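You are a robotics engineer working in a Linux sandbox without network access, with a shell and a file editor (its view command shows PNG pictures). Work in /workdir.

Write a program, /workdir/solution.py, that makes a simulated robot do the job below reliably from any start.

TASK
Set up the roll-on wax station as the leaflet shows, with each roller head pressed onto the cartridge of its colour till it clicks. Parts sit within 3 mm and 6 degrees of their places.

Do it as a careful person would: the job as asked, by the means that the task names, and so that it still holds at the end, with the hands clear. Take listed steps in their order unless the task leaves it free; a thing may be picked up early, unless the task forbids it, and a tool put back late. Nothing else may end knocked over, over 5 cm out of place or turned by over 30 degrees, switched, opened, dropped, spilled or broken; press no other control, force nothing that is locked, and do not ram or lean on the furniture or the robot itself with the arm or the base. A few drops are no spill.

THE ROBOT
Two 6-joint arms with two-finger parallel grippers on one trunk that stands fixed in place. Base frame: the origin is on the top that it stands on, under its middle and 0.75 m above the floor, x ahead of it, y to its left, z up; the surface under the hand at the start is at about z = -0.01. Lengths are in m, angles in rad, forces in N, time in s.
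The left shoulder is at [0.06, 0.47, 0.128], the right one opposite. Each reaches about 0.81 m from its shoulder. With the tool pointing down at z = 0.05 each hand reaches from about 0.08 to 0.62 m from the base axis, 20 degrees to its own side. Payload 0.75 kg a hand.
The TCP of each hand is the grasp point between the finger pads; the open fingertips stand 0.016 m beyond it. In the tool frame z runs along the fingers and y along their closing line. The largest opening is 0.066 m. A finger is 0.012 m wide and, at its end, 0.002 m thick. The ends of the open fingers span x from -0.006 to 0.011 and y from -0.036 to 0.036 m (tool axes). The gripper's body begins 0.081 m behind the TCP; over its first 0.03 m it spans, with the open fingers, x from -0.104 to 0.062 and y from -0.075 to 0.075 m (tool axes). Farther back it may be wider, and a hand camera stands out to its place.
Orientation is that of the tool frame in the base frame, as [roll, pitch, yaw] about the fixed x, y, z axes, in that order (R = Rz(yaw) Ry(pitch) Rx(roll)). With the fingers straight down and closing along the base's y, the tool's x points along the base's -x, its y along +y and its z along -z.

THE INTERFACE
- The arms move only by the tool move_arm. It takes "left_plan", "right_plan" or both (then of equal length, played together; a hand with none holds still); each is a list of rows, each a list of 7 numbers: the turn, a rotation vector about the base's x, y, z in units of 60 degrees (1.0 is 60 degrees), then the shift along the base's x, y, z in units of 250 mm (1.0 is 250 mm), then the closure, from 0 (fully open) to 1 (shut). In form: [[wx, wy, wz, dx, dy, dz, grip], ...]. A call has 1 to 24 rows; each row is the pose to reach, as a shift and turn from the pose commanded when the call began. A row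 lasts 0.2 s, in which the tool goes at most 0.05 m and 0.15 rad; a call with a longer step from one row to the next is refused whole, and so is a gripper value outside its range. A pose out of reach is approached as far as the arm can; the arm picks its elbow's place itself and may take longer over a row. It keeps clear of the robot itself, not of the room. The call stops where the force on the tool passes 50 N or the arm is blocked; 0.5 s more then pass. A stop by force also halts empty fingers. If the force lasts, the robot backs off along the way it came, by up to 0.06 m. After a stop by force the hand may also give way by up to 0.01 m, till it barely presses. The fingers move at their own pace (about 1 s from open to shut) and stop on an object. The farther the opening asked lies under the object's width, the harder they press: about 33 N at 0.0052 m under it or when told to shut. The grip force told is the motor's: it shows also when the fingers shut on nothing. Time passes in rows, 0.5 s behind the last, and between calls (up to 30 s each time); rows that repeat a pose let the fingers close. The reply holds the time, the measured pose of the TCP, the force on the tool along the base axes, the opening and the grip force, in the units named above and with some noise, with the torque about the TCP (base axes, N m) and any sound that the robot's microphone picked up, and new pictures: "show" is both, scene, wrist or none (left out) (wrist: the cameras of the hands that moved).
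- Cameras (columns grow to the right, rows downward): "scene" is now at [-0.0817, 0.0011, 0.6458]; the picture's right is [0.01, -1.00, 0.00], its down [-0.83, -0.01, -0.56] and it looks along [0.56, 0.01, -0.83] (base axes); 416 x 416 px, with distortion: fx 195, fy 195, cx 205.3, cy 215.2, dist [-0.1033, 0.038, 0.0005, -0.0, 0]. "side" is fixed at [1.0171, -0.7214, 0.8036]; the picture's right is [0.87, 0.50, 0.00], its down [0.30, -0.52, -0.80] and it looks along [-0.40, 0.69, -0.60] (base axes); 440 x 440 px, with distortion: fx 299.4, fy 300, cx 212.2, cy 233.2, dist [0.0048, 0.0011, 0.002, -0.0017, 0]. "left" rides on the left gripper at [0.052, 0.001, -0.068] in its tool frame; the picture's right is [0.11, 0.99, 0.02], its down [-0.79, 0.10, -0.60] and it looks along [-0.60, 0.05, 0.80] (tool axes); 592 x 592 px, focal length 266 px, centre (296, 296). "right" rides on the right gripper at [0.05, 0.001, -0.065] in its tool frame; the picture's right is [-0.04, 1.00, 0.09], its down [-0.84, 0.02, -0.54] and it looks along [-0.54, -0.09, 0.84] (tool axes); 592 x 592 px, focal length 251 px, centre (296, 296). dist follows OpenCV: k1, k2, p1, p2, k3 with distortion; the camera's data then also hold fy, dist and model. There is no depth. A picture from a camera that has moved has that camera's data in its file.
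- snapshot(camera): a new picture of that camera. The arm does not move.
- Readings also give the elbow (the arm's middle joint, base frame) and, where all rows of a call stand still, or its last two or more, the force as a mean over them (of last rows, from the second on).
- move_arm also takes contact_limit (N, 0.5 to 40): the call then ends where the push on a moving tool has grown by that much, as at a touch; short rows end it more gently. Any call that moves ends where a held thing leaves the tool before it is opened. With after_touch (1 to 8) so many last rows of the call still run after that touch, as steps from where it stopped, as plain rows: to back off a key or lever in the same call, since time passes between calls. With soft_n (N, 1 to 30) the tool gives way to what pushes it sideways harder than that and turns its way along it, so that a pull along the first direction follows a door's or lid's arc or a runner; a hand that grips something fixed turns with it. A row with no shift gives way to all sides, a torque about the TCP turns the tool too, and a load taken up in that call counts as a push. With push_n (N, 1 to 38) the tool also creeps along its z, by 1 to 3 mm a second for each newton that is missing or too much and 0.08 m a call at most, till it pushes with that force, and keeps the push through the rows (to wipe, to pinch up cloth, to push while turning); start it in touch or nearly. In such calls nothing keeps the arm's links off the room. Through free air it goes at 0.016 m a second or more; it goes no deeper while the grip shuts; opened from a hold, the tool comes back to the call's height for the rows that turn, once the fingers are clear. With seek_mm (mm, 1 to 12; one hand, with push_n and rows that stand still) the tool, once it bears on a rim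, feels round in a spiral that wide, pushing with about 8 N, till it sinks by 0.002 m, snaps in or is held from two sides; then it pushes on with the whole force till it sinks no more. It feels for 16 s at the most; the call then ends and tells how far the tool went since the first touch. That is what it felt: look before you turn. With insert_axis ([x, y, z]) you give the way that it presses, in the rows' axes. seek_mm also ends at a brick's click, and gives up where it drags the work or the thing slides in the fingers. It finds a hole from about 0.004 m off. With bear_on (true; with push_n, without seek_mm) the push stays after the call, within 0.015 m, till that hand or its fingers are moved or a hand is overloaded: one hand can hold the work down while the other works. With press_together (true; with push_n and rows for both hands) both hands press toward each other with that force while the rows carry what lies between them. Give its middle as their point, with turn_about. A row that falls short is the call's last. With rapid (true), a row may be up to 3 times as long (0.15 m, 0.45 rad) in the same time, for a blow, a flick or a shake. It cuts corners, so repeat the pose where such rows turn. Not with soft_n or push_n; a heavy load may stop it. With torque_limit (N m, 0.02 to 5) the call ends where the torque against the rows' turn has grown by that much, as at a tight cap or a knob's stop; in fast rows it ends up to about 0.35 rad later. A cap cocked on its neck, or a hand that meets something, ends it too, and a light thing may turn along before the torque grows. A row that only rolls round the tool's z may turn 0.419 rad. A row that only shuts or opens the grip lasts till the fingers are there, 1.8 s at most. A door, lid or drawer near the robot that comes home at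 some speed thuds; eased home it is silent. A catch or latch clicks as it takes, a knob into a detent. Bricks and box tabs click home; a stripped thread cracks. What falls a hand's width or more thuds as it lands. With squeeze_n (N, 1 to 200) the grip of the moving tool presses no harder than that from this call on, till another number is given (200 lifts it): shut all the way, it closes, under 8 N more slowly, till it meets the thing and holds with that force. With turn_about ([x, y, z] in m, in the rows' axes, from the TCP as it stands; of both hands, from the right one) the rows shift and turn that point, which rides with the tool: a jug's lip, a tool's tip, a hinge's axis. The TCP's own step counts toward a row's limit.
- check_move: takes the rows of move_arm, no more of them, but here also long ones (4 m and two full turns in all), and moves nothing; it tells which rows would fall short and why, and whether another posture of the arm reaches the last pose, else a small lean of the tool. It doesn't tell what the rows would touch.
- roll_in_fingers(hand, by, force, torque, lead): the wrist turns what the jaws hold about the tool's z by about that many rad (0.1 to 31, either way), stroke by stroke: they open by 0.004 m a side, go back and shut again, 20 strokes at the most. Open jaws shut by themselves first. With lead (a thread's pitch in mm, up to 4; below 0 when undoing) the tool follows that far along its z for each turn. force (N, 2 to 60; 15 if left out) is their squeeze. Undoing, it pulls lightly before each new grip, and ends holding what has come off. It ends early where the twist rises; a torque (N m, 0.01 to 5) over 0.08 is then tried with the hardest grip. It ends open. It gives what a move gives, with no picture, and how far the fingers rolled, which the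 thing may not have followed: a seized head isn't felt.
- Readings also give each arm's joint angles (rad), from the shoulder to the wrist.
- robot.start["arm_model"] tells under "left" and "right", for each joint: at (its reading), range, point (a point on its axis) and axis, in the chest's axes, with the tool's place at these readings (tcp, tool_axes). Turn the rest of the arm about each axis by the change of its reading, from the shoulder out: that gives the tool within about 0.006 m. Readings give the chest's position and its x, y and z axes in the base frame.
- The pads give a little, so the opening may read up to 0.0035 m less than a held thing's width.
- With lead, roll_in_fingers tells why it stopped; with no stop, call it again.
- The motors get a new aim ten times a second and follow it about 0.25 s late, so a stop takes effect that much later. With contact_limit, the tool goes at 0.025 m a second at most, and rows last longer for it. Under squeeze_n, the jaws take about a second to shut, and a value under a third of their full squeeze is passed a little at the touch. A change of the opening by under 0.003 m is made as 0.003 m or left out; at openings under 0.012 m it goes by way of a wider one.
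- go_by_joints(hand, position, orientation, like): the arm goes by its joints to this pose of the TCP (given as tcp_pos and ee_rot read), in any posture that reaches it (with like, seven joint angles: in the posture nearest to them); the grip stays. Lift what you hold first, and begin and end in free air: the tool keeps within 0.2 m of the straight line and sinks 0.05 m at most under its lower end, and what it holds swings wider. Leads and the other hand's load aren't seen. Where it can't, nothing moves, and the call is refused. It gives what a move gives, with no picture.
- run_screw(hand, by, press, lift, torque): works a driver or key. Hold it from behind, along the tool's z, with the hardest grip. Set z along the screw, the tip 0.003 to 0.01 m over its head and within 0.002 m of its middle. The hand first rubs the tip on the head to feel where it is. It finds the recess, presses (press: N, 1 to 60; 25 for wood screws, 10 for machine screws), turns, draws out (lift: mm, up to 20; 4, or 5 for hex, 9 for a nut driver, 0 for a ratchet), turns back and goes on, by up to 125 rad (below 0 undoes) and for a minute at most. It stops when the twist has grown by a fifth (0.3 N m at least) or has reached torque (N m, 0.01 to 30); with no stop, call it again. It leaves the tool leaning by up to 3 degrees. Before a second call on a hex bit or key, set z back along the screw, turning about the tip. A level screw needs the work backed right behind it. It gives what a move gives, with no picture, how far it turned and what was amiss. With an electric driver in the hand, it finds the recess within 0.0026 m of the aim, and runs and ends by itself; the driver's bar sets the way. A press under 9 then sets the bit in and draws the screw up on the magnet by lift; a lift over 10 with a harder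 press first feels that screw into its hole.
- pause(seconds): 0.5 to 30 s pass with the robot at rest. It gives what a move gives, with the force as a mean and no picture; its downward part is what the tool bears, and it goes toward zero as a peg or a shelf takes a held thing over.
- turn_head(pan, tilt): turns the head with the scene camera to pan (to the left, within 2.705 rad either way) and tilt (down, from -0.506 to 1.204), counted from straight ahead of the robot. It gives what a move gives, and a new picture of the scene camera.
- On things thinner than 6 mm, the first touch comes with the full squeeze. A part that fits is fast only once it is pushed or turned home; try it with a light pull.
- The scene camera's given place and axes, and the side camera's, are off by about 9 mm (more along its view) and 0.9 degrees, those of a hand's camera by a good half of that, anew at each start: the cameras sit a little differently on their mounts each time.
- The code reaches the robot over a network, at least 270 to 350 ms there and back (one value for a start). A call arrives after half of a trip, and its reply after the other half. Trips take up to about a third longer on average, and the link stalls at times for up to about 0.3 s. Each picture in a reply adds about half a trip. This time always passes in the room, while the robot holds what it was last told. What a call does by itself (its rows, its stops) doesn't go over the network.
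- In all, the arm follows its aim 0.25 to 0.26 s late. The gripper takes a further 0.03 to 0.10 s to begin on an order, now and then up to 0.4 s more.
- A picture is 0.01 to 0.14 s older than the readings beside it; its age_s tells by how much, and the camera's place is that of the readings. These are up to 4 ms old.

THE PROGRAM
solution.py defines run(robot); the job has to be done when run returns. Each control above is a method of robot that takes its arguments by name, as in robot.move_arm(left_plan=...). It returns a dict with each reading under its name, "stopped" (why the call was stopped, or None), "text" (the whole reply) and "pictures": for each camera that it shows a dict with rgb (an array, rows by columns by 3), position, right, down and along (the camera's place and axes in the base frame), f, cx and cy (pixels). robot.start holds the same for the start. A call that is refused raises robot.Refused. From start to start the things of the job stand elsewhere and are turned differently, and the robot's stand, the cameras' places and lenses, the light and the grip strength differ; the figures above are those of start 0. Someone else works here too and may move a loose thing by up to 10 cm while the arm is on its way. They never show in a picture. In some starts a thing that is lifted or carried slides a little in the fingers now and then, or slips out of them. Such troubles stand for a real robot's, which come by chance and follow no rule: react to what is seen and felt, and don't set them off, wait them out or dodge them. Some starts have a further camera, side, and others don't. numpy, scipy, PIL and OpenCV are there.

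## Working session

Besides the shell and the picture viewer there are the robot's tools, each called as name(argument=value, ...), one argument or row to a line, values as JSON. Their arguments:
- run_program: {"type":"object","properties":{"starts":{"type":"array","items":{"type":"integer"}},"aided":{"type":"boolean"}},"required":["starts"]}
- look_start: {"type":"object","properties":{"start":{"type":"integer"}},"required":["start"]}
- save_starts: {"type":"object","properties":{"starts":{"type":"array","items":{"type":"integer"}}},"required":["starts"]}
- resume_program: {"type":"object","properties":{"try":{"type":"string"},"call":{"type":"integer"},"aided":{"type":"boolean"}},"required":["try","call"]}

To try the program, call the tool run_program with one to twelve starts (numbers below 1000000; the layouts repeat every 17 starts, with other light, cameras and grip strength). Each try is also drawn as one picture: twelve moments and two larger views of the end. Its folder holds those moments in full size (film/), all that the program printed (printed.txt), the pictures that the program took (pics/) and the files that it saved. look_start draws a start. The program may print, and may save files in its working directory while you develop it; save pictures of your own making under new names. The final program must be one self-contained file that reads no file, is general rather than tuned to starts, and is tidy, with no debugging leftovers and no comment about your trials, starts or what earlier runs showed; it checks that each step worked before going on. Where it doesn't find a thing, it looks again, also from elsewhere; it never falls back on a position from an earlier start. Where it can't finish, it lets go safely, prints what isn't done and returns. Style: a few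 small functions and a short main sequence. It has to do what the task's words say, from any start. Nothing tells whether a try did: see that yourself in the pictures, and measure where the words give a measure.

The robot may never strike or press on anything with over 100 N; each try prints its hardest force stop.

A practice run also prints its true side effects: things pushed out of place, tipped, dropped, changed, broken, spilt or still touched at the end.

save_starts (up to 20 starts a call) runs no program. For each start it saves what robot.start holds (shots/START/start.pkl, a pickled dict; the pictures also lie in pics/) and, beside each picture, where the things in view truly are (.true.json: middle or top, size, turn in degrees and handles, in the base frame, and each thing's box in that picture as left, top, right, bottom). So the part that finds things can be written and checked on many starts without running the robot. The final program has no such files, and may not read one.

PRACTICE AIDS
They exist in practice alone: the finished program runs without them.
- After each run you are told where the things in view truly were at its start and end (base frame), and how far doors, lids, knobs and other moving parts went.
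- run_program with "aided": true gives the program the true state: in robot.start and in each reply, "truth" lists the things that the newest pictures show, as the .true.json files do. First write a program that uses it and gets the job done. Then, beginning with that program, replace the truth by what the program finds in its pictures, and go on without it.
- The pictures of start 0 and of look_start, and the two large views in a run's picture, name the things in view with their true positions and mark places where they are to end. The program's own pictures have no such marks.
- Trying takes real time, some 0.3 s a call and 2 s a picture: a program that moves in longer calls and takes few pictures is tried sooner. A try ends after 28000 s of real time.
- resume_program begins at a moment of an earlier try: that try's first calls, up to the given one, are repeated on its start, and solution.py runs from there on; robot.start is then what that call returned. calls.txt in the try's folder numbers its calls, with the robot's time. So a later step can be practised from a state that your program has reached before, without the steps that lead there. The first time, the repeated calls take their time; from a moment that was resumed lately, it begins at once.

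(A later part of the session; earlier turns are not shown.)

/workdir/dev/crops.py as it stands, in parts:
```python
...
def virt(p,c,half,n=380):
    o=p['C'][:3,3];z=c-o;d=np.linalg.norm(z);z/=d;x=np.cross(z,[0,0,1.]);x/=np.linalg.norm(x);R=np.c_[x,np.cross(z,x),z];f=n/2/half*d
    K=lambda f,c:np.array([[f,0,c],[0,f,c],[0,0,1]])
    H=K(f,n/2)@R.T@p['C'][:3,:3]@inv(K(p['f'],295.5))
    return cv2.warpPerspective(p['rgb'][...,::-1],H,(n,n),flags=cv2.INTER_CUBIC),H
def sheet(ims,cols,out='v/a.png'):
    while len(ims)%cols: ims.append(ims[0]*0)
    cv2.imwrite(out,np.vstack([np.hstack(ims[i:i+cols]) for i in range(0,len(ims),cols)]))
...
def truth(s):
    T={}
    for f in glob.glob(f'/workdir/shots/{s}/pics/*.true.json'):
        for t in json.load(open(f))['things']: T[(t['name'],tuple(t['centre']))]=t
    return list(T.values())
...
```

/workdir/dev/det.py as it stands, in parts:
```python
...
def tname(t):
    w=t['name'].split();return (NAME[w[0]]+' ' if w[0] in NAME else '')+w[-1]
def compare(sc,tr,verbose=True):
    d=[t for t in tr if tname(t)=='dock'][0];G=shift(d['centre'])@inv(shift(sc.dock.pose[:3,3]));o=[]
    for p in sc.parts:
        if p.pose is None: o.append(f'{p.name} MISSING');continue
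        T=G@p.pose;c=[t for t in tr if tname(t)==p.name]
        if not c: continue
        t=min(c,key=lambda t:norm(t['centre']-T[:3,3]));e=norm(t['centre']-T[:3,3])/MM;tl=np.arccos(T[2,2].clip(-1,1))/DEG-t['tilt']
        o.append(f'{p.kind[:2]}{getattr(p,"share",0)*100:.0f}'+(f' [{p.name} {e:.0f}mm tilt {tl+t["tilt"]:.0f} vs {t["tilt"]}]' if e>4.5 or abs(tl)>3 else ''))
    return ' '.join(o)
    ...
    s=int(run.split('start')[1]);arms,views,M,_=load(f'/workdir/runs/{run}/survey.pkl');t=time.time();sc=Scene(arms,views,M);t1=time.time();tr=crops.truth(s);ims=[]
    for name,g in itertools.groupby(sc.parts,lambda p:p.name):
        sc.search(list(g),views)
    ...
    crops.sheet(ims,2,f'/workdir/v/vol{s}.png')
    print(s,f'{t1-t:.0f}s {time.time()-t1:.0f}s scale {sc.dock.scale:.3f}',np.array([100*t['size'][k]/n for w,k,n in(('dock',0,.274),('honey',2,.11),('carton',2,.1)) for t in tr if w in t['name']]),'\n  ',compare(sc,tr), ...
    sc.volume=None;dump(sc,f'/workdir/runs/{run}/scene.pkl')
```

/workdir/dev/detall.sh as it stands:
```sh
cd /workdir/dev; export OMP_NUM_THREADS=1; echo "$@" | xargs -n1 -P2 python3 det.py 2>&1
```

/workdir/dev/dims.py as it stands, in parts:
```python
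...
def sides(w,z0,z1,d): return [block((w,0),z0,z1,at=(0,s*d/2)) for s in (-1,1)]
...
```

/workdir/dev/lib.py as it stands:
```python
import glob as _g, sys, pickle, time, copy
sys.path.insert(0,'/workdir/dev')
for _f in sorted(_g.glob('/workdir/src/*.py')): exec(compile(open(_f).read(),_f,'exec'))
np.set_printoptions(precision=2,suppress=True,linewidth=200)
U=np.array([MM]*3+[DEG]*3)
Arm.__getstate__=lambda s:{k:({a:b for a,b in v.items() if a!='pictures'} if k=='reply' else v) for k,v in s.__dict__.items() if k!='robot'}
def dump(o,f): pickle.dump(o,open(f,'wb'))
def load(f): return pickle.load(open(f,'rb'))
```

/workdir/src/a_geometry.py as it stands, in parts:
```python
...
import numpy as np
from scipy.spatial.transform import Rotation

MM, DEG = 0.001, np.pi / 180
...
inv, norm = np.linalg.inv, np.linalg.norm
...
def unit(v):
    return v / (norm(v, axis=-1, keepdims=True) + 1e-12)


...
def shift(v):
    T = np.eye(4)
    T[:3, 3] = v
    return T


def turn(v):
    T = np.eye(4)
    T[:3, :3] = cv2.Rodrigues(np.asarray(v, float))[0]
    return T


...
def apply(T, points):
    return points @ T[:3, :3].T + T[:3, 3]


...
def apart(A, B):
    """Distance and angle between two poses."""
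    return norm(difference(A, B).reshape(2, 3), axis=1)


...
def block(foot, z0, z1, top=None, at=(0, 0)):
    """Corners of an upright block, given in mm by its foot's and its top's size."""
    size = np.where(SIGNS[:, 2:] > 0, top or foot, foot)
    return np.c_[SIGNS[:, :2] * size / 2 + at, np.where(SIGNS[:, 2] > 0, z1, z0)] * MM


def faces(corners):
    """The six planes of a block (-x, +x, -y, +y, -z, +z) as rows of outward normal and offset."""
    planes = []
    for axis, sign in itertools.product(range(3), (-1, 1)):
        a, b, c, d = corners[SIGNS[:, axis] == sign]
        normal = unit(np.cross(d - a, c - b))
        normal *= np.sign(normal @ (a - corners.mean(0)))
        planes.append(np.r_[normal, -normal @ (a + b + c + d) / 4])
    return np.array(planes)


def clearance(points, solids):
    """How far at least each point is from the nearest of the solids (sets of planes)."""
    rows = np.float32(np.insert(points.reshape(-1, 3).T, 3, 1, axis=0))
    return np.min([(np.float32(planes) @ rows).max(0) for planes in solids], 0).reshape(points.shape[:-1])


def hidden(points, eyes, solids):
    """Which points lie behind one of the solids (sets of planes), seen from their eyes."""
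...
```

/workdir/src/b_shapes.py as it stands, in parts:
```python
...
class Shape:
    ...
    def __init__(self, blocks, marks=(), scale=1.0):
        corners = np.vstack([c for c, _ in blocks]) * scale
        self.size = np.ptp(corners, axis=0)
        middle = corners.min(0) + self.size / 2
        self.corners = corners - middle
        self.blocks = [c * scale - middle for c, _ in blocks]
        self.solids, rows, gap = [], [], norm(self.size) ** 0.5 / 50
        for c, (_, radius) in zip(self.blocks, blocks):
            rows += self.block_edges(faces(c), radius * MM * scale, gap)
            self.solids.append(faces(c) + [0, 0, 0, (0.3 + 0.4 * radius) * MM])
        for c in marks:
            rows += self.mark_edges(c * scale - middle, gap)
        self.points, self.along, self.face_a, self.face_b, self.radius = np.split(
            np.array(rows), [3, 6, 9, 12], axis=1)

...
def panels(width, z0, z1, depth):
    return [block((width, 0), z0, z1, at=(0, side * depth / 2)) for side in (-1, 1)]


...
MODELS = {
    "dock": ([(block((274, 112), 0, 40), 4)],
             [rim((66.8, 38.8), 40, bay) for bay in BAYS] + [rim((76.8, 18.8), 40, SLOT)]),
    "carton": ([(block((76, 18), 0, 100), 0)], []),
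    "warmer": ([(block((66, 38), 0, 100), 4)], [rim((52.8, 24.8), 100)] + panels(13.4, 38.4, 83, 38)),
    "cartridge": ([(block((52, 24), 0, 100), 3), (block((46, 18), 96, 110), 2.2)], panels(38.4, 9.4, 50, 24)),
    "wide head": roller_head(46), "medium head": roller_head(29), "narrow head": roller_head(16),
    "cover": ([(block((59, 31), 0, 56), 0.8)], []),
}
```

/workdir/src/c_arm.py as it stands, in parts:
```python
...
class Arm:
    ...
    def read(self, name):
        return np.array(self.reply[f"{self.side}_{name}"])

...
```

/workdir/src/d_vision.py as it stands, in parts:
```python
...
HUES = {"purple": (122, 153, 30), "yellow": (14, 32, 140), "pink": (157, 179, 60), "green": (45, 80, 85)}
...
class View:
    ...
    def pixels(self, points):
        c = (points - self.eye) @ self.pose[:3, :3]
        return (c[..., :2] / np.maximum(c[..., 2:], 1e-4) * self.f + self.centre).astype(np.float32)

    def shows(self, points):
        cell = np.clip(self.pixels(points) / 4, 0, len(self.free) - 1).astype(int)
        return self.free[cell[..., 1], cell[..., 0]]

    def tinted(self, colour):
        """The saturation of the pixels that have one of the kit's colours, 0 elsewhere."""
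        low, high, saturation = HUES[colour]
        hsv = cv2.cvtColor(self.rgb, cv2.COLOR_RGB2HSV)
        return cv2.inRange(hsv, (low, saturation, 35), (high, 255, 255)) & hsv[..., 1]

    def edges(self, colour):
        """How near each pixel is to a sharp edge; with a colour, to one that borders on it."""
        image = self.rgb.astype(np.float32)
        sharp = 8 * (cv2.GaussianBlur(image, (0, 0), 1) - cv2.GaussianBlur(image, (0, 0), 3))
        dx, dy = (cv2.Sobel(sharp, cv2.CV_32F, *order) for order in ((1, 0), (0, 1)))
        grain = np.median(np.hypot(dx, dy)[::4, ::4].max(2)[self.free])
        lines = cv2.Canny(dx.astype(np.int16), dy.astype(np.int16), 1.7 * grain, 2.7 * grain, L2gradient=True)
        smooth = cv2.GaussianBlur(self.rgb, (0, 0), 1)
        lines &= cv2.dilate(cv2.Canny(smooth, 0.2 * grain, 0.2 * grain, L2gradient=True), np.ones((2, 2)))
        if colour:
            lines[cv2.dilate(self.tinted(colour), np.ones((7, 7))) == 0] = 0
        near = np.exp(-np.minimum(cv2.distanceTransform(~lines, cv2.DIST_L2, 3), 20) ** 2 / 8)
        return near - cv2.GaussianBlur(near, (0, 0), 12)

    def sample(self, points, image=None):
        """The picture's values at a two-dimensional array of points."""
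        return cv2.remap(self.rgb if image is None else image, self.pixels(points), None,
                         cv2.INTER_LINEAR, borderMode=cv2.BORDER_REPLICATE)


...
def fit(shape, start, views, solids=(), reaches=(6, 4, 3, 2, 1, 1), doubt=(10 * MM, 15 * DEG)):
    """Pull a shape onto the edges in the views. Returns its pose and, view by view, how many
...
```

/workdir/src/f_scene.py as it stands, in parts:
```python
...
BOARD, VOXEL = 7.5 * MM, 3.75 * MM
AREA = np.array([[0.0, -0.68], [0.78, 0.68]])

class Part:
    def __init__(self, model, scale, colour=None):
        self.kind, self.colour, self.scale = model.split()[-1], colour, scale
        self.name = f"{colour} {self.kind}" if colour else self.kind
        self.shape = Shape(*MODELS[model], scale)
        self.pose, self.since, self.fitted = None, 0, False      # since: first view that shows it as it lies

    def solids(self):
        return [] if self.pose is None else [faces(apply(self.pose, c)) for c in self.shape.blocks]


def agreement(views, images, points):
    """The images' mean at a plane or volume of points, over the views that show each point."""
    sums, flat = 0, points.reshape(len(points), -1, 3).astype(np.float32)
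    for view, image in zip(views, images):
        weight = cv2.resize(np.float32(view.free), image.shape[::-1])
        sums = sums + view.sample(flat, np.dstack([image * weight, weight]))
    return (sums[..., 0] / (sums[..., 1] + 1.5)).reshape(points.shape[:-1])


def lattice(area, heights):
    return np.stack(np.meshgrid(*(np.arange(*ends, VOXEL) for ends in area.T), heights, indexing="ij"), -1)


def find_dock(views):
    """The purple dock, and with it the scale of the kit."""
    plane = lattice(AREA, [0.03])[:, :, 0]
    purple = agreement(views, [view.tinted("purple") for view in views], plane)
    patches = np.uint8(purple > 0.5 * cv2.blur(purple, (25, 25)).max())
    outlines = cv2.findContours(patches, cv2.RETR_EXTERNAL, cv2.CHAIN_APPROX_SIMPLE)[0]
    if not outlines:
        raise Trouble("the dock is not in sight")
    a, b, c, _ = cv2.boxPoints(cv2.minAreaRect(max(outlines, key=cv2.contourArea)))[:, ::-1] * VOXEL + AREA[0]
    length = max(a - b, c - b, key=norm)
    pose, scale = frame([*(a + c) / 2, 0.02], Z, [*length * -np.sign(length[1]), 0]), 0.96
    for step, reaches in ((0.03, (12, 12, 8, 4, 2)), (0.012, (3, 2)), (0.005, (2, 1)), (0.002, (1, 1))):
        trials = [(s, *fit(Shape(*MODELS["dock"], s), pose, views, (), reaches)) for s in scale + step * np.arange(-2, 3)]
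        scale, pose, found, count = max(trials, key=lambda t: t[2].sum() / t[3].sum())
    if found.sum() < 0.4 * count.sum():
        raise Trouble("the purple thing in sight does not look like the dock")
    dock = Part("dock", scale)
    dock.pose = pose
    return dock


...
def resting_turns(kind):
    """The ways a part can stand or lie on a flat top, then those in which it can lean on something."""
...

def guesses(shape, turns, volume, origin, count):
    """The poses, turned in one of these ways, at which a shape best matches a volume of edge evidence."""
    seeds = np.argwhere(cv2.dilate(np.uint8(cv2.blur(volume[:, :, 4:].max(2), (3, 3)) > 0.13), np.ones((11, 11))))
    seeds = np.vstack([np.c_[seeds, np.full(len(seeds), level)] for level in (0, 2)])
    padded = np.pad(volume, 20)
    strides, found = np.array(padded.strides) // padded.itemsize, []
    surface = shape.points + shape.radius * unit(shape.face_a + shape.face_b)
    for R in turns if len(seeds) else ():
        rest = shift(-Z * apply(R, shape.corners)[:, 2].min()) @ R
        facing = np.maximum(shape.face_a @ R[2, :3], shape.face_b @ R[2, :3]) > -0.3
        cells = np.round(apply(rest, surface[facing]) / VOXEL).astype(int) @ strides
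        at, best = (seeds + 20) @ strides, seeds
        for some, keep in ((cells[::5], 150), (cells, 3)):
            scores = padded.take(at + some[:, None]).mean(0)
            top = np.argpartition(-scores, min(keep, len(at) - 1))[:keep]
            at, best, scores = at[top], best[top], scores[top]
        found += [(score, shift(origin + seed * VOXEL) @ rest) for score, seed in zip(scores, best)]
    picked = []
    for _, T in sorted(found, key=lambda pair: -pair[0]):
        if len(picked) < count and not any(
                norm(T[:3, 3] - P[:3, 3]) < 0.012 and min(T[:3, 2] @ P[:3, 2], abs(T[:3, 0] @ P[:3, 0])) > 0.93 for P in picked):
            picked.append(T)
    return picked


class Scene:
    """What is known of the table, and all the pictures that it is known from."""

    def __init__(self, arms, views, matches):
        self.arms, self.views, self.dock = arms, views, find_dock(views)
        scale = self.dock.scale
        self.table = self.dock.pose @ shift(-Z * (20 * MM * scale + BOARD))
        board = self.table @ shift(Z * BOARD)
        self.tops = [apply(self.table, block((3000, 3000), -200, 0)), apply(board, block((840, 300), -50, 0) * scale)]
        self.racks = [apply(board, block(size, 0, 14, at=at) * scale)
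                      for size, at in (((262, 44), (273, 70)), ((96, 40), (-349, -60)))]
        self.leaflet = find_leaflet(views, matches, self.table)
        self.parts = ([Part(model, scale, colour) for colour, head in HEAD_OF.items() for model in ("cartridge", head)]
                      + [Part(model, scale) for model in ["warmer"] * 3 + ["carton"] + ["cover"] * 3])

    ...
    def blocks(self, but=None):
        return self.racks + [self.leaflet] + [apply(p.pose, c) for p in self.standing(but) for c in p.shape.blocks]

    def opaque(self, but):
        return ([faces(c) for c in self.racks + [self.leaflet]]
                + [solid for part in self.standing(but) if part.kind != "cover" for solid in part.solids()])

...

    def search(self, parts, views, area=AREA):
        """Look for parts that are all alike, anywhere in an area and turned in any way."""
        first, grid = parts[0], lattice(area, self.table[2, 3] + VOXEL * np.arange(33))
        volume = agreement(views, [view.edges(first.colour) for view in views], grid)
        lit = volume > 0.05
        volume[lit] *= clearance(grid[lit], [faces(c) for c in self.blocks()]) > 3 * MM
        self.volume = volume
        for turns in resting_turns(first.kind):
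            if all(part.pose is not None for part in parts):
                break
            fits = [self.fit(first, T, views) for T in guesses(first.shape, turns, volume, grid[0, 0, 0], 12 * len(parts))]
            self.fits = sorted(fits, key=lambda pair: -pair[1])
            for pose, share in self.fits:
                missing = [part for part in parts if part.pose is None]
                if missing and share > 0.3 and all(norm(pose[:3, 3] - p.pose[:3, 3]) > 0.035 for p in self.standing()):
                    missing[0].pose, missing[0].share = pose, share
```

View /workdir/v/a.png

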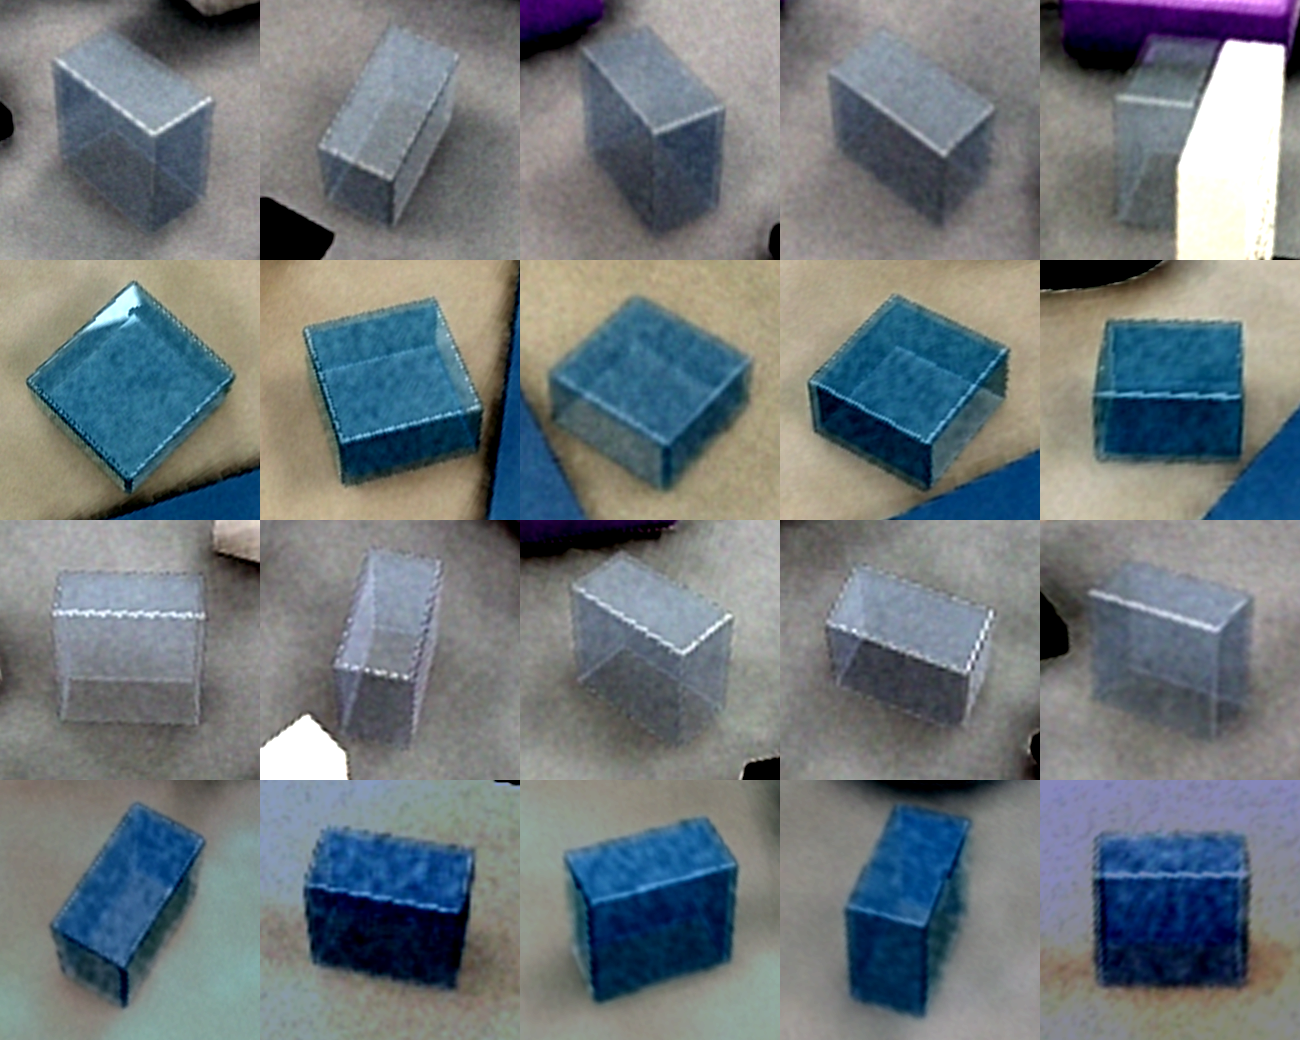

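```bash
cd /workdir && python3 - <<'E'
s=open('src/b_shapes.py').read()
s=s.replace('(block((274, 112), 0, 40), 4)','(block((274, 112), 2.3, 40), 6.8)').replace('(66.8, 38.8)','(66.6, 38.6)').replace('(76.8, 18.8)','(76.5, 18.5)').replace('(52.8, 24.8)','(52.6, 24.6)').replace('panels(13.4, 38.4, 83, 38)','panels(13.1, 38.6, 82.9, 38)').replace('panels(38.4, 9.4, 50, 24)','panels(38.5, 9.4, 50.3, 24)').replace('(block((59, 31), 0, 56), 0.8)','(block((58.4, 30.2), 1, 55.6), 0)')
s=s.replace("middle = corners.min(0) + self.size / 2","self.middle = middle = corners.min(0) + self.size / 2")
open('src/b_shapes.py','w').write(s)
s=open('src/f_scene.py').read()
s=s.replace('''    def solids(self):''','''    def at(self, x, y, z):
        """The pose of a point of the part's drawing."""
        return self.pose @ shift(np.array([x, y, z]) * MM * self.scale - self.shape.middle)

    def solids(self):''').replace('''        self.table = self.dock.pose @ shift(-Z * (20 * MM * scale + BOARD))
        board = self.table @ shift(Z * BOARD)
''','''        board = self.dock.at(0, 0, 0)
        self.table = board @ shift(-Z * BOARD)
''').replace('''AREA = np.array([[0.0, -0.68], [0.78, 0.68]])''','''AREA = np.array([[0.02, -0.66], [0.76, 0.66]])
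ROBOT = [block((210, 220), -20, 90, at=(40, y)) for y in (-470, 470)] + [block((130, 100), -20, 700, at=(-20, 0))]''').replace("return self.racks + [self.leaflet] + [apply","return ROBOT + self.racks + [self.leaflet] + [apply")
a=s.index('def guesses');b=s.index('class Scene')
s=s[:a]+'''def guesses(shape, turns, volume, origin):
    """Poses, turned in one of these ways, at which a shape matches a volume of edge evidence; best first."""
    seeds = np.argwhere(cv2.dilate(np.uint8(cv2.blur(volume[:, :, 4:].max(2), (3, 3)) > 0.13), np.ones((11, 11))))
    seeds = np.vstack([np.c_[seeds, np.full(len(seeds), level)] for level in (0, 2)])
    padded = np.pad(volume, 20)
    strides, found, given = np.array(padded.strides) // padded.itemsize, [], []
    surface, starts = shape.points + shape.radius * unit(shape.face_a + shape.face_b), (seeds + 20) @ strides
    for R in turns if len(seeds) else ():
        rest = shift(-Z * apply(R, shape.corners)[:, 2].min()) @ R
        points = apply(rest, surface)
        points = points[(np.maximum(shape.face_a @ R[2, :3], shape.face_b @ R[2, :3]) > -0.3) & (points[:, 2] > 5 * MM)]
        cells, best = np.round(points / VOXEL).astype(int) @ strides, np.arange(len(seeds))
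        for some, keep in ((cells[::5], 300), (cells, 12)):
            scores = padded.take(starts[best] + some[:, None]).sum(0) / len(some) ** 0.5
            top = np.argpartition(-scores, min(keep, len(best) - 1))[:keep]
            best, scores = best[top], scores[top]
        found += [(score, shift(origin + seed * VOXEL) @ rest) for score, seed in zip(scores, seeds[best])]
    for _, T in sorted(found, key=lambda pair: -pair[0]):
        near = [P for P in given if norm(T[:3, 3] - P[:3, 3]) < 0.025]
        if len(near) < 4 and not any(norm(T[:3, 3] - P[:3, 3]) < 0.01 and T[:3, 2] @ P[:3, 2] > 0.93
                                     and abs(T[:3, 0] @ P[:3, 0]) > 0.93 for P in near):
            given.append(T)
            yield T


def open_end_down(shape, pose, views, solids):
    """A cover's pose with its foot at the open end: the side through which it looks least blue."""
    options = [pose @ turn(Y * quarter * np.pi / 2) for quarter in range(4)]
    ends = np.array([apply(T, fill(block((0.7, 0.7), -0.5, -0.5) / MM * shape.size, 3 * MM)) for T in options])
    tints = 0
    for view in views:
        seen = view.shows(ends) & ~hidden(ends.reshape(-1, 3), view.eye[None], solids).reshape(4, -1)
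        blue = np.log(view.sample(ends) + 10.0) @ [-1, 0.3, 0.7]
        if seen.mean() > 0.5:
            tints += (np.clip(blue - np.median(blue[seen]), -0.05, 0.05) * seen).mean(1)
    return options[np.argmin(tints + 0.005 * np.array([-T[2, 2] for T in options]))]


'''+s[b:]
a=s.index('        for turns in resting_turns')
s=s[:a]+'''        for turns in resting_turns(first.kind):
            poses, fits = guesses(first.shape, turns, volume, grid[0, 0, 0]), []
            for count in (8 * len(parts), 30, 60):
                fits += [self.identify(first, T, views) for T in itertools.islice(poses, count)]
                for pose, share in sorted(fits, key=lambda pair: -pair[1]):
                    if share > first.enough and clearance(pose[:3, 3], [faces(c) for c in self.blocks()]) > 8 * MM:
                        parts[0].share, parts[0].tries = share, len(fits)
                        parts[0].pose, parts = pose, parts[1:]
                        if not parts:
                            return

    def identify(self, part, guess, views):
        pose, share = self.fit(part, guess, views)
        if part.kind == "cover" and share > 0.3:
            pose = open_end_down(part.shape, pose, views, self.opaque(part))
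        if part.kind == "carton" and pose[2, 2] < 0:
            pose = pose @ turn(X * np.pi)
        return self.fit(part, pose, views) if share > 0.3 else (pose, share)
'''
s=s.replace("        self.pose, self.since","        self.enough = 0.45 if model == \"cover\" else 0.58          # share of its outline that proves it there\n        self.pose, self.since")
open('src/f_scene.py','w').write(s)
s=open('src/a_geometry.py').read()
s=s.replace('def faces(','''def fill(corners, gap):
    """Points throughout a block, about this far apart."""
    grid = corners.reshape(2, 2, 2, 3)
    for axis in range(3):
        a, b = np.moveaxis(grid, axis, 0)
        grid = np.linspace(a, b, 2 + int(norm(b - a, axis=-1).mean() / gap), axis=axis)
    return grid.reshape(-1, 3)


def faces(''')
open('src/a_geometry.py','w').write(s)
s=open('src/d_vision.py').read()
s=s.replace('return near - cv2.GaussianBlur(near, (0, 0), 12)','return near - cv2.blur(near, (61, 61))')
open('src/d_vision.py','w').write(s)
s=open('dev/det.py').read()
s=s.replace('*100:.0f}\'','*100:.0f}/{getattr(p,"tries",0)}\'').replace('e>4.5','e>6')
open('dev/det.py','w').write(s)
E
bash dev/detall.sh 007_start{0..8}
```

```text
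1 1s 33s scale 0.955 [95.62 95.45 96.  ] 
   ca79/8 he70/8 ca84/8 he76/6 ca84/8 he74/5 wa84/24 wa83/24 wa80/24 ca82/8 co67/24 co62/24 [cover 5mm tilt 90 vs 0] co58/24
0 1s 65s scale 0.946 [94.53 94.55 95.  ] 
   ca87/8 he72/8 ca75/8 he76/5 ca84/8 he73/8 wa89/24 wa85/24 warmer MISSING ca89/8 co69/24 co56/24 co50/24 [cover 3mm tilt 89 vs 0]
2 1s 34s scale 0.923 [92.7  92.73 93.  ] 
   ca87/8 he75/8 ca82/8 he70/8 ca86/8 he71/6 wa88/24 wa84/24 wa81/24 ca85/38 co69/24 co63/24 [cover 1mm tilt 179 vs 0] co58/24 [cover 1mm tilt 179 vs 0]
3 1s 69s scale 0.990 [99.27 99.09 99.  ] 
   ca77/8 he72/8 ca77/8 he70/8 ca81/8 he74/7 wa89/24 wa83/24 warmer MISSING ca72/8 co59/24 [cover 1mm tilt 180 vs 0] co50/24 [cover 3mm tilt 91 vs 0] co50/24
4 1s 71s scale 0.969 [97.08 97.27 97.  ] 
   ca87/8 he81/8 ca77/8 he77/6 ca89/8 he76/6 wa86/24 wa78/24 warmer MISSING ca75/8 co78/24 co63/24 [cover 2mm tilt 88 vs 0] co62/24
5 1s 70s scale 0.955 [95.62 95.45 95.  ] 
   ca85/8 he76/8 ca84/8 he67/8 ca85/8 he70/8 wa82/24 wa81/24 warmer MISSING ca58/8 [carton 493mm tilt 1 vs 0] co72/24 co56/24 co54/24
6 1s 87s scale 0.932 [93.43 93.64 93.  ] 
   ca84/8 he73/8 [yellow head 2mm tilt 106 vs 109] ca84/8 he74/8 ca83/8 he71/6 wa88/24 wa86/24 wa75/24 carton MISSING co69/24 co57/24 cover MISSING
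7 1s 64s scale 0.983 [98.18 98.18 98.  ] 
   ca77/8 he77/8 ca77/8 he76/6 ca88/8 he77/5 wa87/24 wa75/24 warmer MISSING ca72/38 co77/19 co61/19 co53/19 [cover 3mm tilt 91 vs 0]
8 1s 85s scale 0.970 [97.08 97.27 97.  ] 
   ca83/8 he67/8 ca84/8 he74/7 ca85/8 he71/5 wa91/24 wa86/24 warmer MISSING ca83/8 co68/24 [cover 2mm tilt 180 vs 0] cover MISSING cover MISSING
```

```bash
cd /workdir && cat > /tmp/a.py <<'E'
import sys; sys.path.insert(0,'/workdir/dev')
from det import *
np.set_printoptions(precision=1)
def test(shape,pose,views,solids):
    steps=[];ends=np.array([-Z,-X,Z,X]);sides=[]
    for view in views:
        ray=unit(shape.points-apply(inv(pose),view.eye));a,b=dot(ray,shape.face_a),dot(ray,shape.face_b)
        P=apply(pose,shape.points-np.array([shape.face_b,shape.face_a])*6*MM)
        seen=(a*b>0)&(np.minimum(abs(a),abs(b))>0.3)&view.shows(P).all(0)&~hidden(P[0],view.eye[None],solids)&(norm(view.eye-pose[:3,3])<0.45)
        c=view.sample(P,cv2.blur(view.rgb,(3,3))).astype(float);steps.append((c[0]-c[1])[seen]);sides.append(((shape.face_a@ends.T>0.9)*1.-(shape.face_b@ends.T>0.9))[seen])
    steps=np.vstack(steps);sides=np.vstack(sides)
    return [np.clip(steps@w,-10,10)@sides/(abs(sides).sum(0)+10) for w in([-1,0,1],[1/3]*3)]
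for s in range(9):
    sc=load(f'/workdir/runs/007_start{s}/scene.pkl')
    for p in sc.parts[10:]:
        if p.pose is None: continue
        T=p.pose
        if abs(T[2,1])<0.5: T=sc.fit(p,max([T@turn(Y*k*np.pi/2) for k in range(4)],key=lambda T:T[2,2]),sc.views)[0]
        print(s,*test(p.shape,T,sc.views,sc.opaque(p)),'lying'*int(abs(T[2,1])>0.5))
E
python3 /tmp/a.py
```

```text
0 [-5.7 -0.2  2.1  2.2] [-0.7 -3.1  7.9 -2.5] 
0 [-4.4 -0.5  2.3  1. ] [-6.  -2.3  8.2  0.1] 
0 [-3.7 -0.8  0.5  1. ] [-5.8 -0.2  9.  -0.4] 
1 [-2.8  0.4  2.6  0.4] [-1.9 -1.6  8.1 -2.8] 
1 [-3.6  0.8  2.   1.2] [-0.2 -4.4  6.7 -1.4] 
1 [-4.2  0.4  2.5  0.2] [-4.  -1.1  7.3 -3.9] 
2 [-5.8 -3.4  5.4  1.7] [-2.3 -3.6  7.7 -0.5] 
2 [-3.1  0.2  0.5  1.2] [-4.8  0.   8.4 -1.7] 
2 [-3.6 -0.6  3.2  1.9] [-4.2 -1.8  8.7  0.4] 
3 [-2.1  1.1 -0.8  2. ] [-3.9  1.7  7.1 -1.5] 
3 [-3.6  0.9  0.8 -1.9] [-3.8 -4.9  9.1 -1.1] 
3 [-4.   1.2 -2.1  3.6] [-4.1  0.6  8.  -5.6] 
4 [-7.  -1.4  0.5 -1.3] [ 0.1 -5.7 -3.2 -4.7] lying
4 [-0.8  0.   2.3  0. ] [0.5 0.  7.2 0. ] 
4 [-3.   1.2 -1.1  2.2] [-4.3 -1.1  7.8  0.2] 
5 [-6.7 -0.4  5.8  1.3] [ 0.8 -4.7  8.4 -1.4] 
5 [-3.   0.7  0.7  0.8] [-4.4 -1.9  8.7 -1.4] 
5 [-3.2  0.7  1.8  0.3] [-2.9 -0.1  8.  -2.1] 
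6 [-7.2  4.4  6.4 -1.3] [-2.5  1.1  8.  -3.1] 
6 [-4.1  0.9  1.2  0.9] [-3.8 -0.3  7.1  0.2] 
7 [-7.2 -2.8  5.8  3.3] [ 3.5 -4.7  7.5 -2. ] 
7 [-3.   0.2 -2.3  1.2] [-3.5 -1.8  8.1 -1.2] 
7 [-1.8 -2.6  0.8  0.9] [-2.5 -2.2  7.5 -5.7] 
8 [ 0.9 -0.3 -0.8  1. ] [-4.  -1.4  7.7  1.5] 
```

```bash
cd /workdir && python3 - <<'E'
s=open('src/d_vision.py').read()
a=s.index('    def edges(');b=s.index('    def sample(')
s=s[:a]+'''    def edges(self, colour):
        """For pixels at a sharp edge (with a colour: one that borders on it), the normal of the plane
        through the camera and that edge, shortened the farther the pixel is from the edge."""
        image, (height, width) = self.rgb.astype(np.float32), self.rgb.shape[:2]
        sharp = 8 * (cv2.GaussianBlur(image, (0, 0), 1) - 0.6 * cv2.GaussianBlur(image, (0, 0), 2))
        dx, dy = (cv2.Sobel(sharp, cv2.CV_32F, *order) for order in ((1, 0), (0, 1)))
        grain = np.median(np.hypot(dx, dy)[::4, ::4].max(2)[self.free])
        lines = cv2.Canny(dx.astype(np.int16), dy.astype(np.int16), 1.7 * grain, 2.7 * grain, L2gradient=True)
        if colour:
            lines[cv2.dilate(self.tinted(colour), np.ones((7, 7))) == 0] = 0
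        near = np.maximum(1 - (np.minimum(cv2.distanceTransform(~lines, cv2.DIST_L2, 3), 9) / 3.6) ** 2, 0)
        angle = np.arctan2(*(cv2.GaussianBlur(t.sum(2), (0, 0), 1.5) for t in (2 * dx * dy, dx * dx - dy * dy))) / 2
        rays = self.rays(np.indices((height, width))[::-1].reshape(2, -1).T).reshape(height, width, 3)
        normals = unit(np.cross(rays, np.dstack([-np.sin(angle), np.cos(angle), 0 * angle]))) @ self.pose[:3, :3].T
        return np.float32(normals * near[..., None])

'''+s[b:]
open('src/d_vision.py','w').write(s)
s=open('src/f_scene.py').read()
a=s.index('def agreement');b=s.index('def lattice')
s=s[:a]+'''def edge_volume(views, colour, grid):
    """For each voxel and each of the DIRECTIONS: in what share of the views an edge runs there."""
    points = np.float32(grid.reshape(len(grid), -1, 3))
    votes, count = np.zeros((grid.size // 3, len(DIRECTIONS)), np.float32), 2.0
    for view in views:
        free = cv2.resize(np.float32(view.free), view.rgb.shape[1::-1])[..., None]
        planes = cv2.remap(np.dstack([view.edges(colour) * free, free]), view.pixels(points), None, cv2.INTER_NEAREST)
        planes = planes.reshape(-1, 4)
        lit = np.flatnonzero(planes[:, 0])
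        normals, count = planes[lit, :3], count + planes[:, 3:]
        votes[lit] += np.maximum(norm(normals, axis=1, keepdims=True) - 3 * abs(normals @ DIRECTIONS.T), 0)
    return np.uint8(255 * votes / count).reshape(*grid.shape[:3], -1)


'''+s[b:]
s=s.replace('ROBOT = [','''DIRECTIONS = np.float32([(turn(Z * yaw * DEG) @ turn(Y * tilt * DEG))[:3, 2] for tilt, yaws in (
    (0, [0]), (90, range(0, 180, 15)), (45, range(0, 360, 45))) for yaw in yaws])
ROBOT = [''')
s=s.replace('''    purple = agreement(views, [view.tinted("purple") for view in views], plane)
''','''    seen = np.array([view.shows(plane) for view in views])
    purple = (seen * [view.sample(plane, view.tinted("purple")) for view in views]).sum(0) / (seen.sum(0) + 2)
''')
a=s.index('    seeds = np.argwhere(');b=s.index('        for some, keep')
s=s[:a]+'''    seeds = np.argwhere(cv2.dilate(volume[:, :, 4:].max((2, 3)), np.ones((13, 13))) > 60)
    seeds = np.vstack([np.c_[seeds, np.full(len(seeds), level)] for level in (0, 2)])
    padded = np.ascontiguousarray(np.pad(volume.T, [(0, 0)] + [(18, 18)] * 3))
    strides, found, given = np.array(padded.strides[::-1]), [], []
    surface, starts = shape.points + shape.radius * unit(shape.face_a + shape.face_b), (seeds + 18) @ strides[:3]
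    for R in turns if len(seeds) else ():
        rest = shift(-Z * apply(R, shape.corners)[:, 2].min()) @ R
        cells = np.c_[np.round(apply(rest, surface) / VOXEL), abs(apply(R, shape.along) @ DIRECTIONS.T).argmax(1)]
        in_sight = np.maximum(shape.face_a @ R[2, :3], shape.face_b @ R[2, :3]) > -0.3
        cells, best = cells[in_sight & (cells[:, 2] > 0)].astype(int) @ strides, np.arange(len(seeds))
'''+s[b:]
a=s.index('def open_end_down');b=s.index('class Scene')
s=s[:a]+'''def open_end_down(shape, pose, views, solids):
    """A cover's pose with its foot at the open end, which looks less milky than the sides next to it."""
    options = np.array([turn(Y * quarter * np.pi / 2) for quarter in range(4)])
    borders = 1.0 * (shape.face_a @ options[:, :3, 2].T < -0.9) - (shape.face_b @ options[:, :3, 2].T < -0.9)
    pairs, steps, count = apply(pose, shape.points - np.array([shape.face_b, shape.face_a]) * 6 * MM), 0, 10
    for view in views:
        ray = unit(shape.points - apply(inv(pose), view.eye))
        a, b = dot(ray, shape.face_a), dot(ray, shape.face_b)
        seen = ((a * b > 0) & (np.minimum(abs(a), abs(b)) > 0.3) & view.shows(pairs).all(0)
                & ~hidden(pairs[0], view.eye[None], solids) & (norm(view.eye - pose[:3, 3]) < 0.45))
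        milky = view.sample(pairs, cv2.blur(view.rgb, (3, 3))) @ [-0.9, 0.05, 1.05]
        steps, count = steps + np.clip(milky[0] - milky[1], -10, 10) * seen @ borders, count + seen @ abs(borders)
    return pose @ options[np.argmin(steps / count - 2 * (pose @ options)[:, 2, 2])]


'''+s[b:]
a=s.index('    def search(');b=s.index('        for turns in resting_turns')
s=s[:a]+'''    def search(self, views, area=AREA):
        """Look for the parts whose places are not known, anywhere in an area and turned in any way."""
        grid = lattice(area, self.table[2, 3] + VOXEL * np.arange(33))
        for colour, group in itertools.groupby([p for p in self.parts if p.pose is None], lambda p: p.colour):
            volume = edge_volume(views, colour, grid)
            lit = volume.max(3) > 20
            for _, alike in itertools.groupby(group, lambda p: p.kind):
                volume[lit] *= clearance(grid[lit], map(faces, self.blocks()))[:, None] > 4 * MM
                self.volume = volume
                self.assign(list(alike), views, volume, grid[0, 0, 0])

    def assign(self, parts, views, volume, origin):
        """Give parts that are all alike the best of the guessed poses that the pictures bear out."""
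        first = parts[0]
'''+s[b:].replace('grid[0, 0, 0]','origin')
open('src/f_scene.py','w').write(s)
s=open('dev/det.py').read()
a=s.index('    for name,g in');b=s.index('    print(s,')
s=s[:a]+'''    sc.search(views);cv2.imwrite(f'/workdir/v/vol{s}.png',cv2.resize(sc.volume[::-1,::-1,4:].max((2,3)),None,fx=3,fy=3))
'''+s[b:]
s=s.replace(""",np.array([100*t['size'][k]/n for w,k,n in(('dock',0,.274),('honey',2,.11),('carton',2,.1)) for t in tr if w in t['name']]),'\\n  '""","")
open('dev/det.py','w').write(s)
E
bash dev/detall.sh 007_start{0..8}
```

```text
1 1s 32s scale 0.955 ca79/8 he76/8 ca84/8 he76/8 ca84/8 he74/8 wa85/24 wa83/24 wa80/24 ca82/8 co67/24 co67/24 co58/24
0 1s 34s scale 0.946 ca87/8 he60/8 [yellow head 6mm tilt 176 vs 109] ca75/8 he76/8 ca84/8 he73/8 wa89/24 wa86/24 wa85/24 ca89/8 co64/24 co56/24 co69/54
3 1s 34s scale 0.990 ca77/8 he72/8 ca77/8 he70/8 ca81/8 he74/8 wa89/24 wa83/24 wa79/24 ca72/8 co60/24 co59/24 co50/24
2 1s 45s scale 0.923 ca87/8 he75/8 ca82/8 pink head MISSING ca86/8 he70/8 wa88/24 wa84/24 wa78/24 ca86/38 co69/24 co63/24 co58/54
4 1s 35s scale 0.969 ca87/8 he81/8 ca77/8 he77/8 ca89/8 he75/8 wa86/24 wa85/24 wa79/24 ca75/8 co78/24 co69/24 co62/24
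5 1s 46s scale 0.955 ca85/8 he75/8 ca84/8 pink head MISSING ca85/8 he70/8 wa86/24 wa82/24 wa82/24 ca86/8 co72/24 co58/24 co56/24
7 1s 34s scale 0.983 ca77/8 he77/8 ca77/8 he76/8 ca88/8 he77/8 wa87/24 wa87/24 wa75/24 ca72/8 co77/24 co66/24 co61/24
6 1s 56s scale 0.932 ca84/8 he73/8 ca84/8 he74/8 ca83/8 he71/8 wa88/24 wa86/24 wa75/24 ca85/38 co69/24 co60/24 co46/98 [cover 605mm tilt 88 vs 0]
8 1s 55s scale 0.970 ca83/8 he67/8 ca84/8 he74/8 ca85/8 he71/8 wa91/24 wa86/24 wa86/24 ca83/8 co68/24 co64/24 cover MISSING
```

```bash
cd /workdir && cat > /tmp/a.py <<'E'
import sys; sys.path.insert(0,'/workdir/dev')
from det import *
ims=[]
for s,c,yaw in((8,[0.217,0.19,0.032],-84),(8,[0.286,0.21,0.032],93),(6,[0.25,0.158,0.03],-91),(6,[0.32,0.152,0.03],81)):
    sc=load(f'/workdir/runs/007_start{s}/scene.pkl');d=[t for t in crops.truth(s) if tname(t)=='dock'][0];p=sc.parts[-1]
    T,sh=sc.fit(p,shift(np.array(c)-d['centre']+sc.dock.pose[:3,3])@turn(Z*yaw*DEG),sc.views);print(s,T[:3,3],sh)
    if sh<0.6:
      for v in sorted([v for v in sc.views if v.shows(T[:3,3])],key=lambda v:norm(v.eye-T[:3,3]))[:6]: ims.append(crops.virt({'C':v.pose,'f':v.f,'rgb':v.rgb},T[:3,3],0.06,176)[0])
crops.sheet(ims,6);cv2.imwrite('v/a.png',np.vstack([cv2.imread('v/vol8.png'),cv2.imread('v/a.png')]))
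E
python3 /tmp/a.py
```

```text
8 [0.21 0.19 0.03] 0.639185462473687
8 [0.28 0.21 0.03] 0.5854907680274862
6 [0.25 0.16 0.03] 0.5992614596584345
6 [0.32 0.15 0.03] 0.5884457381659381Traceback (most recent call last):
  File "/tmp/a.py", line 9, in <module>
    crops.sheet(ims,6);cv2.imwrite('v/a.png',np.vstack([cv2.imread('v/vol8.png'),cv2.imread('v/a.png')]))
                                             ~~~~~~~~~^^^^^^^^^^^^^^^^^^^^^^^^^^^^^^^^^^^^^^^^^^^^^^^^^^
    return _nx.concatenate(arrs, 0, dtype=dtype, casting=casting)
           ~~~~~~~~~~~~~~~^^^^^^^^^^^^^^^^^^^^^^^^^^^^^^^^^^^^^^^
ValueError: all the input array dimensions except for the concatenation axis must match exactly, but along dimension 1, the array at index 0 has size 1059 and the array at index 1 has size 1056
```

View /workdir/v/a.png

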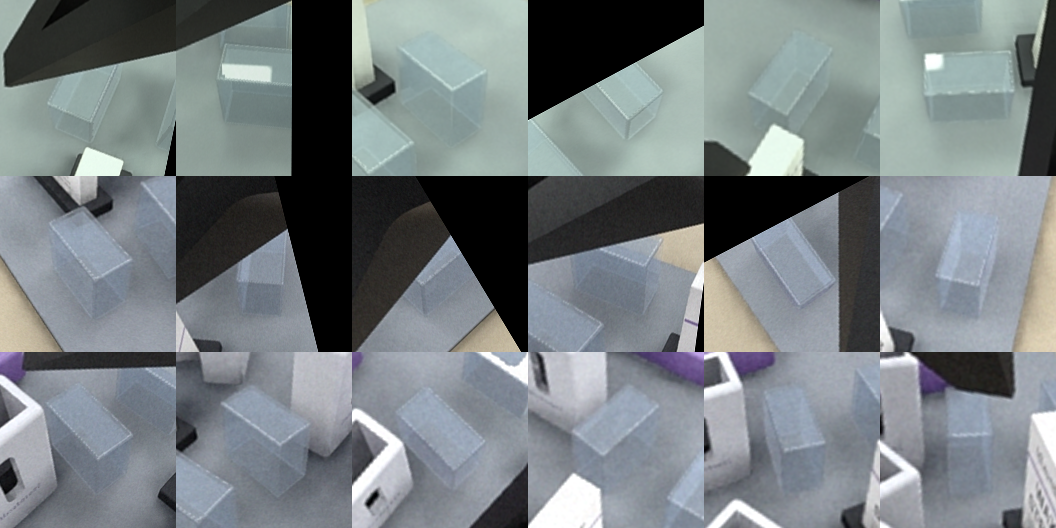

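View /workdir/v/vol8.png

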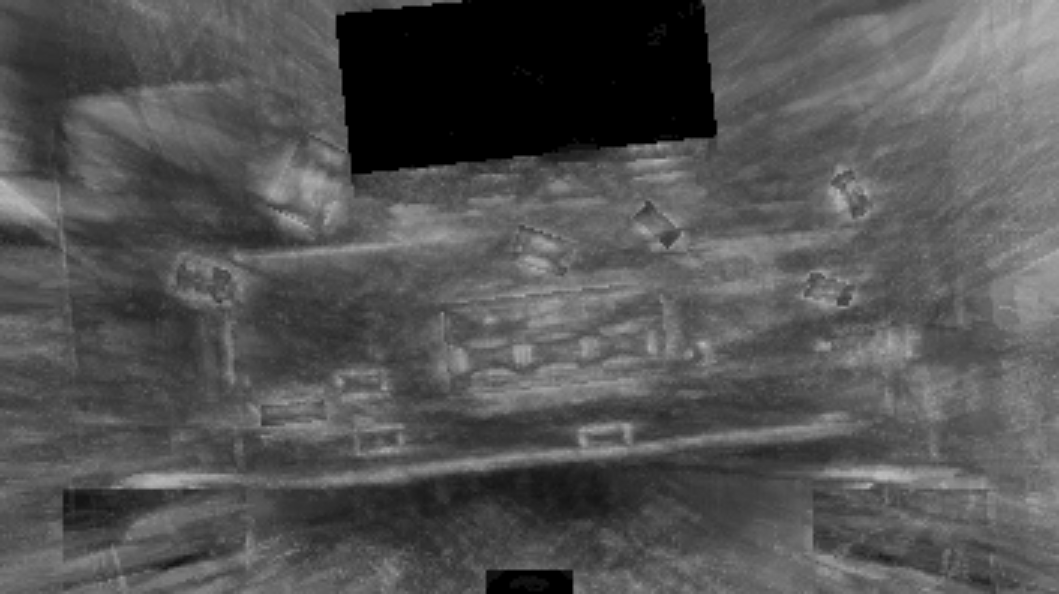

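```bash
cd /workdir && python3 - <<'E'
s=open('src/d_vision.py').read()
s=s.replace('''        sharp = 8 *''','''        if colour == "clear":
            blue = cv2.GaussianBlur(np.uint8(np.clip(image @ [-2.4, 0.4, 2] + 128, 0, 255)), (0, 0), 1)
            image = np.dstack([np.clip(np.float32(blue) - cv2.medianBlur(blue, 151), -6, 24)] * 3)
        sharp = 8 *''').replace("        if colour:\n","        if colour in HUES:\n")
open('src/d_vision.py','w').write(s)
s=open('src/f_scene.py').read()
s=s.replace('''    return np.uint8(255 * votes / count).reshape(*grid.shape[:3], -1)''','''    volume = np.uint8(255 * votes / count).reshape(*grid.shape[:3], -1)
    return volume - np.minimum(volume, uniform_filter(volume, (7, 7, 7, 1)))''').replace('''["warmer"] * 3 + ["carton"] + ["cover"] * 3])''','''["warmer"] * 3 + ["carton"]]
                      + [Part("cover", scale, "clear") for _ in BAYS])''').replace('(13, 13))) > 60)','(13, 13))) > 35)').replace('(cells[::5], 300), (cells, 12)','(cells[::1 + len(cells) // 25], 400), (cells, 20)').replace('len(near) < 4','len(near) < per_place').replace('volume, origin):\n    """Poses','volume, origin, per_place):\n    """Poses').replace('turns, volume, origin), []','turns, volume, origin, 40 if first.colour in HUES else 4), []').replace('(8 * len(parts), 30, 60)','(30, 30, 60)').replace(' & (cells[:, 2] > 0)]',']')
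open('src/f_scene.py','w').write(s)
s=open('src/a_geometry.py').read()
s=s.replace('from scipy.sp','from scipy.ndimage import uniform_filter\nfrom scipy.sp')
open('src/a_geometry.py','w').write(s)
E
bash dev/detall.sh 007_start{0..8}
```

```text
1 1s 48s scale 0.955 ca79/30 he76/30 ca84/30 he76/30 ca84/30 he74/30 wa85/30 wa83/30 wa80/30 ca82/30
0 1s 48s scale 0.946 ca87/30 he72/30 ca75/30 he76/30 ca84/30 he73/30 wa89/30 wa86/30 wa85/30 ca89/30
2 1s 53s scale 0.923 ca87/30 he75/30 ca82/30 he70/30 ca86/30 he70/30 wa88/30 wa84/30 wa78/30 ca86/30
3 1s 55s scale 0.990 ca77/30 he72/30 ca77/30 he70/30 ca81/30 he74/30 wa89/30 wa83/30 wa79/30 ca72/30
4 1s 49s scale 0.969 ca87/30 he81/30 ca77/30 he77/30 ca89/30 he74/30 wa86/30 wa85/30 wa78/30 ca75/30
5 1s 49s scale 0.955 ca85/30 he75/30 ca84/30 he68/30 ca85/30 he70/30 wa86/30 wa82/30 wa82/30 ca86/30
6 1s 48s scale 0.932 ca84/30 he73/30 ca84/30 he74/30 ca83/30 he71/30 wa88/30 wa86/30 wa75/30 ca85/30
7 1s 50s scale 0.983 ca77/30 he77/30 ca77/30 he76/30 ca88/30 he77/30 wa87/30 wa87/30 wa75/30 ca72/30
8 1s 46s scale 0.970 ca83/30 he67/30 ca84/30 he74/30 ca85/30 he70/30 wa91/30 wa86/30 wa86/30 ca83/30
```

View /workdir/v/vol8.png

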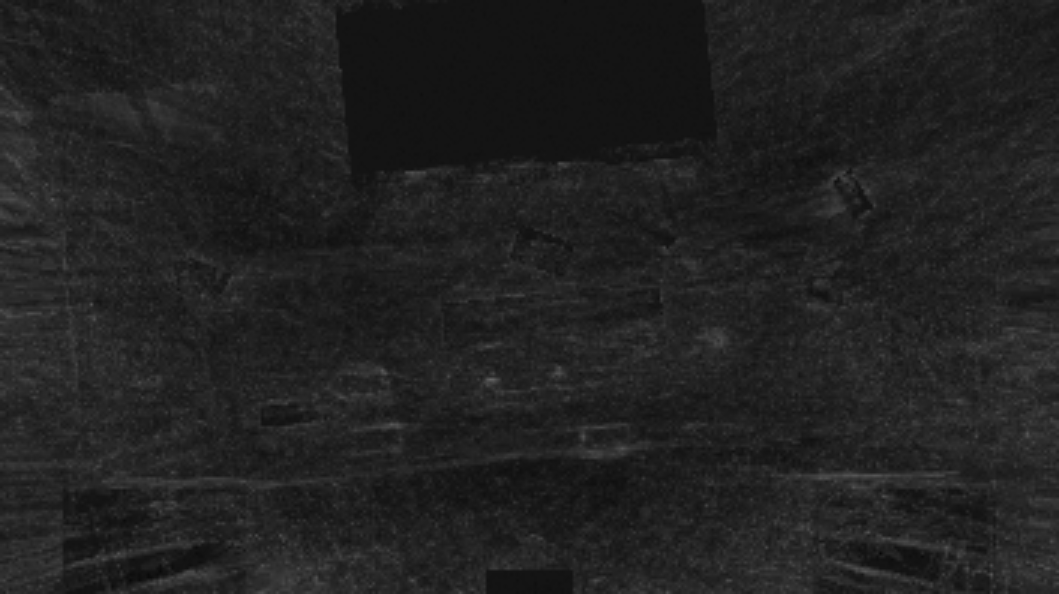

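```bash
cd /workdir && sed -i "s/NAME={/NAME={'roller':'clear',/" dev/det.py && cat > /tmp/a.py <<'E'
import sys; sys.path.insert(0,'/workdir/dev')
from det import *
ims=[]
for s in range(9):
    sc=load(f'/workdir/runs/007_start{s}/scene.pkl');v=sc.views[12];sc.parts=sc.parts[10:];print(compare(sc,crops.truth(s)))
    if s in (3,6,8):
        blue=cv2.GaussianBlur(np.uint8(np.clip(v.rgb@[-2.4,.4,2]+128,0,255)),(0,0),1);m=np.clip(np.float32(blue)-cv2.medianBlur(blue,151),-6,24)
        ims.append([v.rgb[...,::-1],np.dstack([np.uint8((m+6)*8)]*3),np.dstack([np.uint8(255*norm(v.edges(c),axis=2)) for c in('clear',None,None)])])
crops.sheet([cv2.resize(i[k][:400],None,fx=.7,fy=.7,interpolation=cv2.INTER_AREA) for k in range(3) for i in ims],3)
E
python3 /tmp/a.py
```

```text
co64/30 co56/30 co69/60
co67/30 co67/30 co58/30
co69/30 co63/30 co57/30
co60/30 co59/30 co50/30
co78/30 co69/30 co62/30
co72/30 co58/30 co56/30
co69/30 co60/30 co59/30
co77/30 co61/30 co65/60
co68/30 co64/30 co59/30
```

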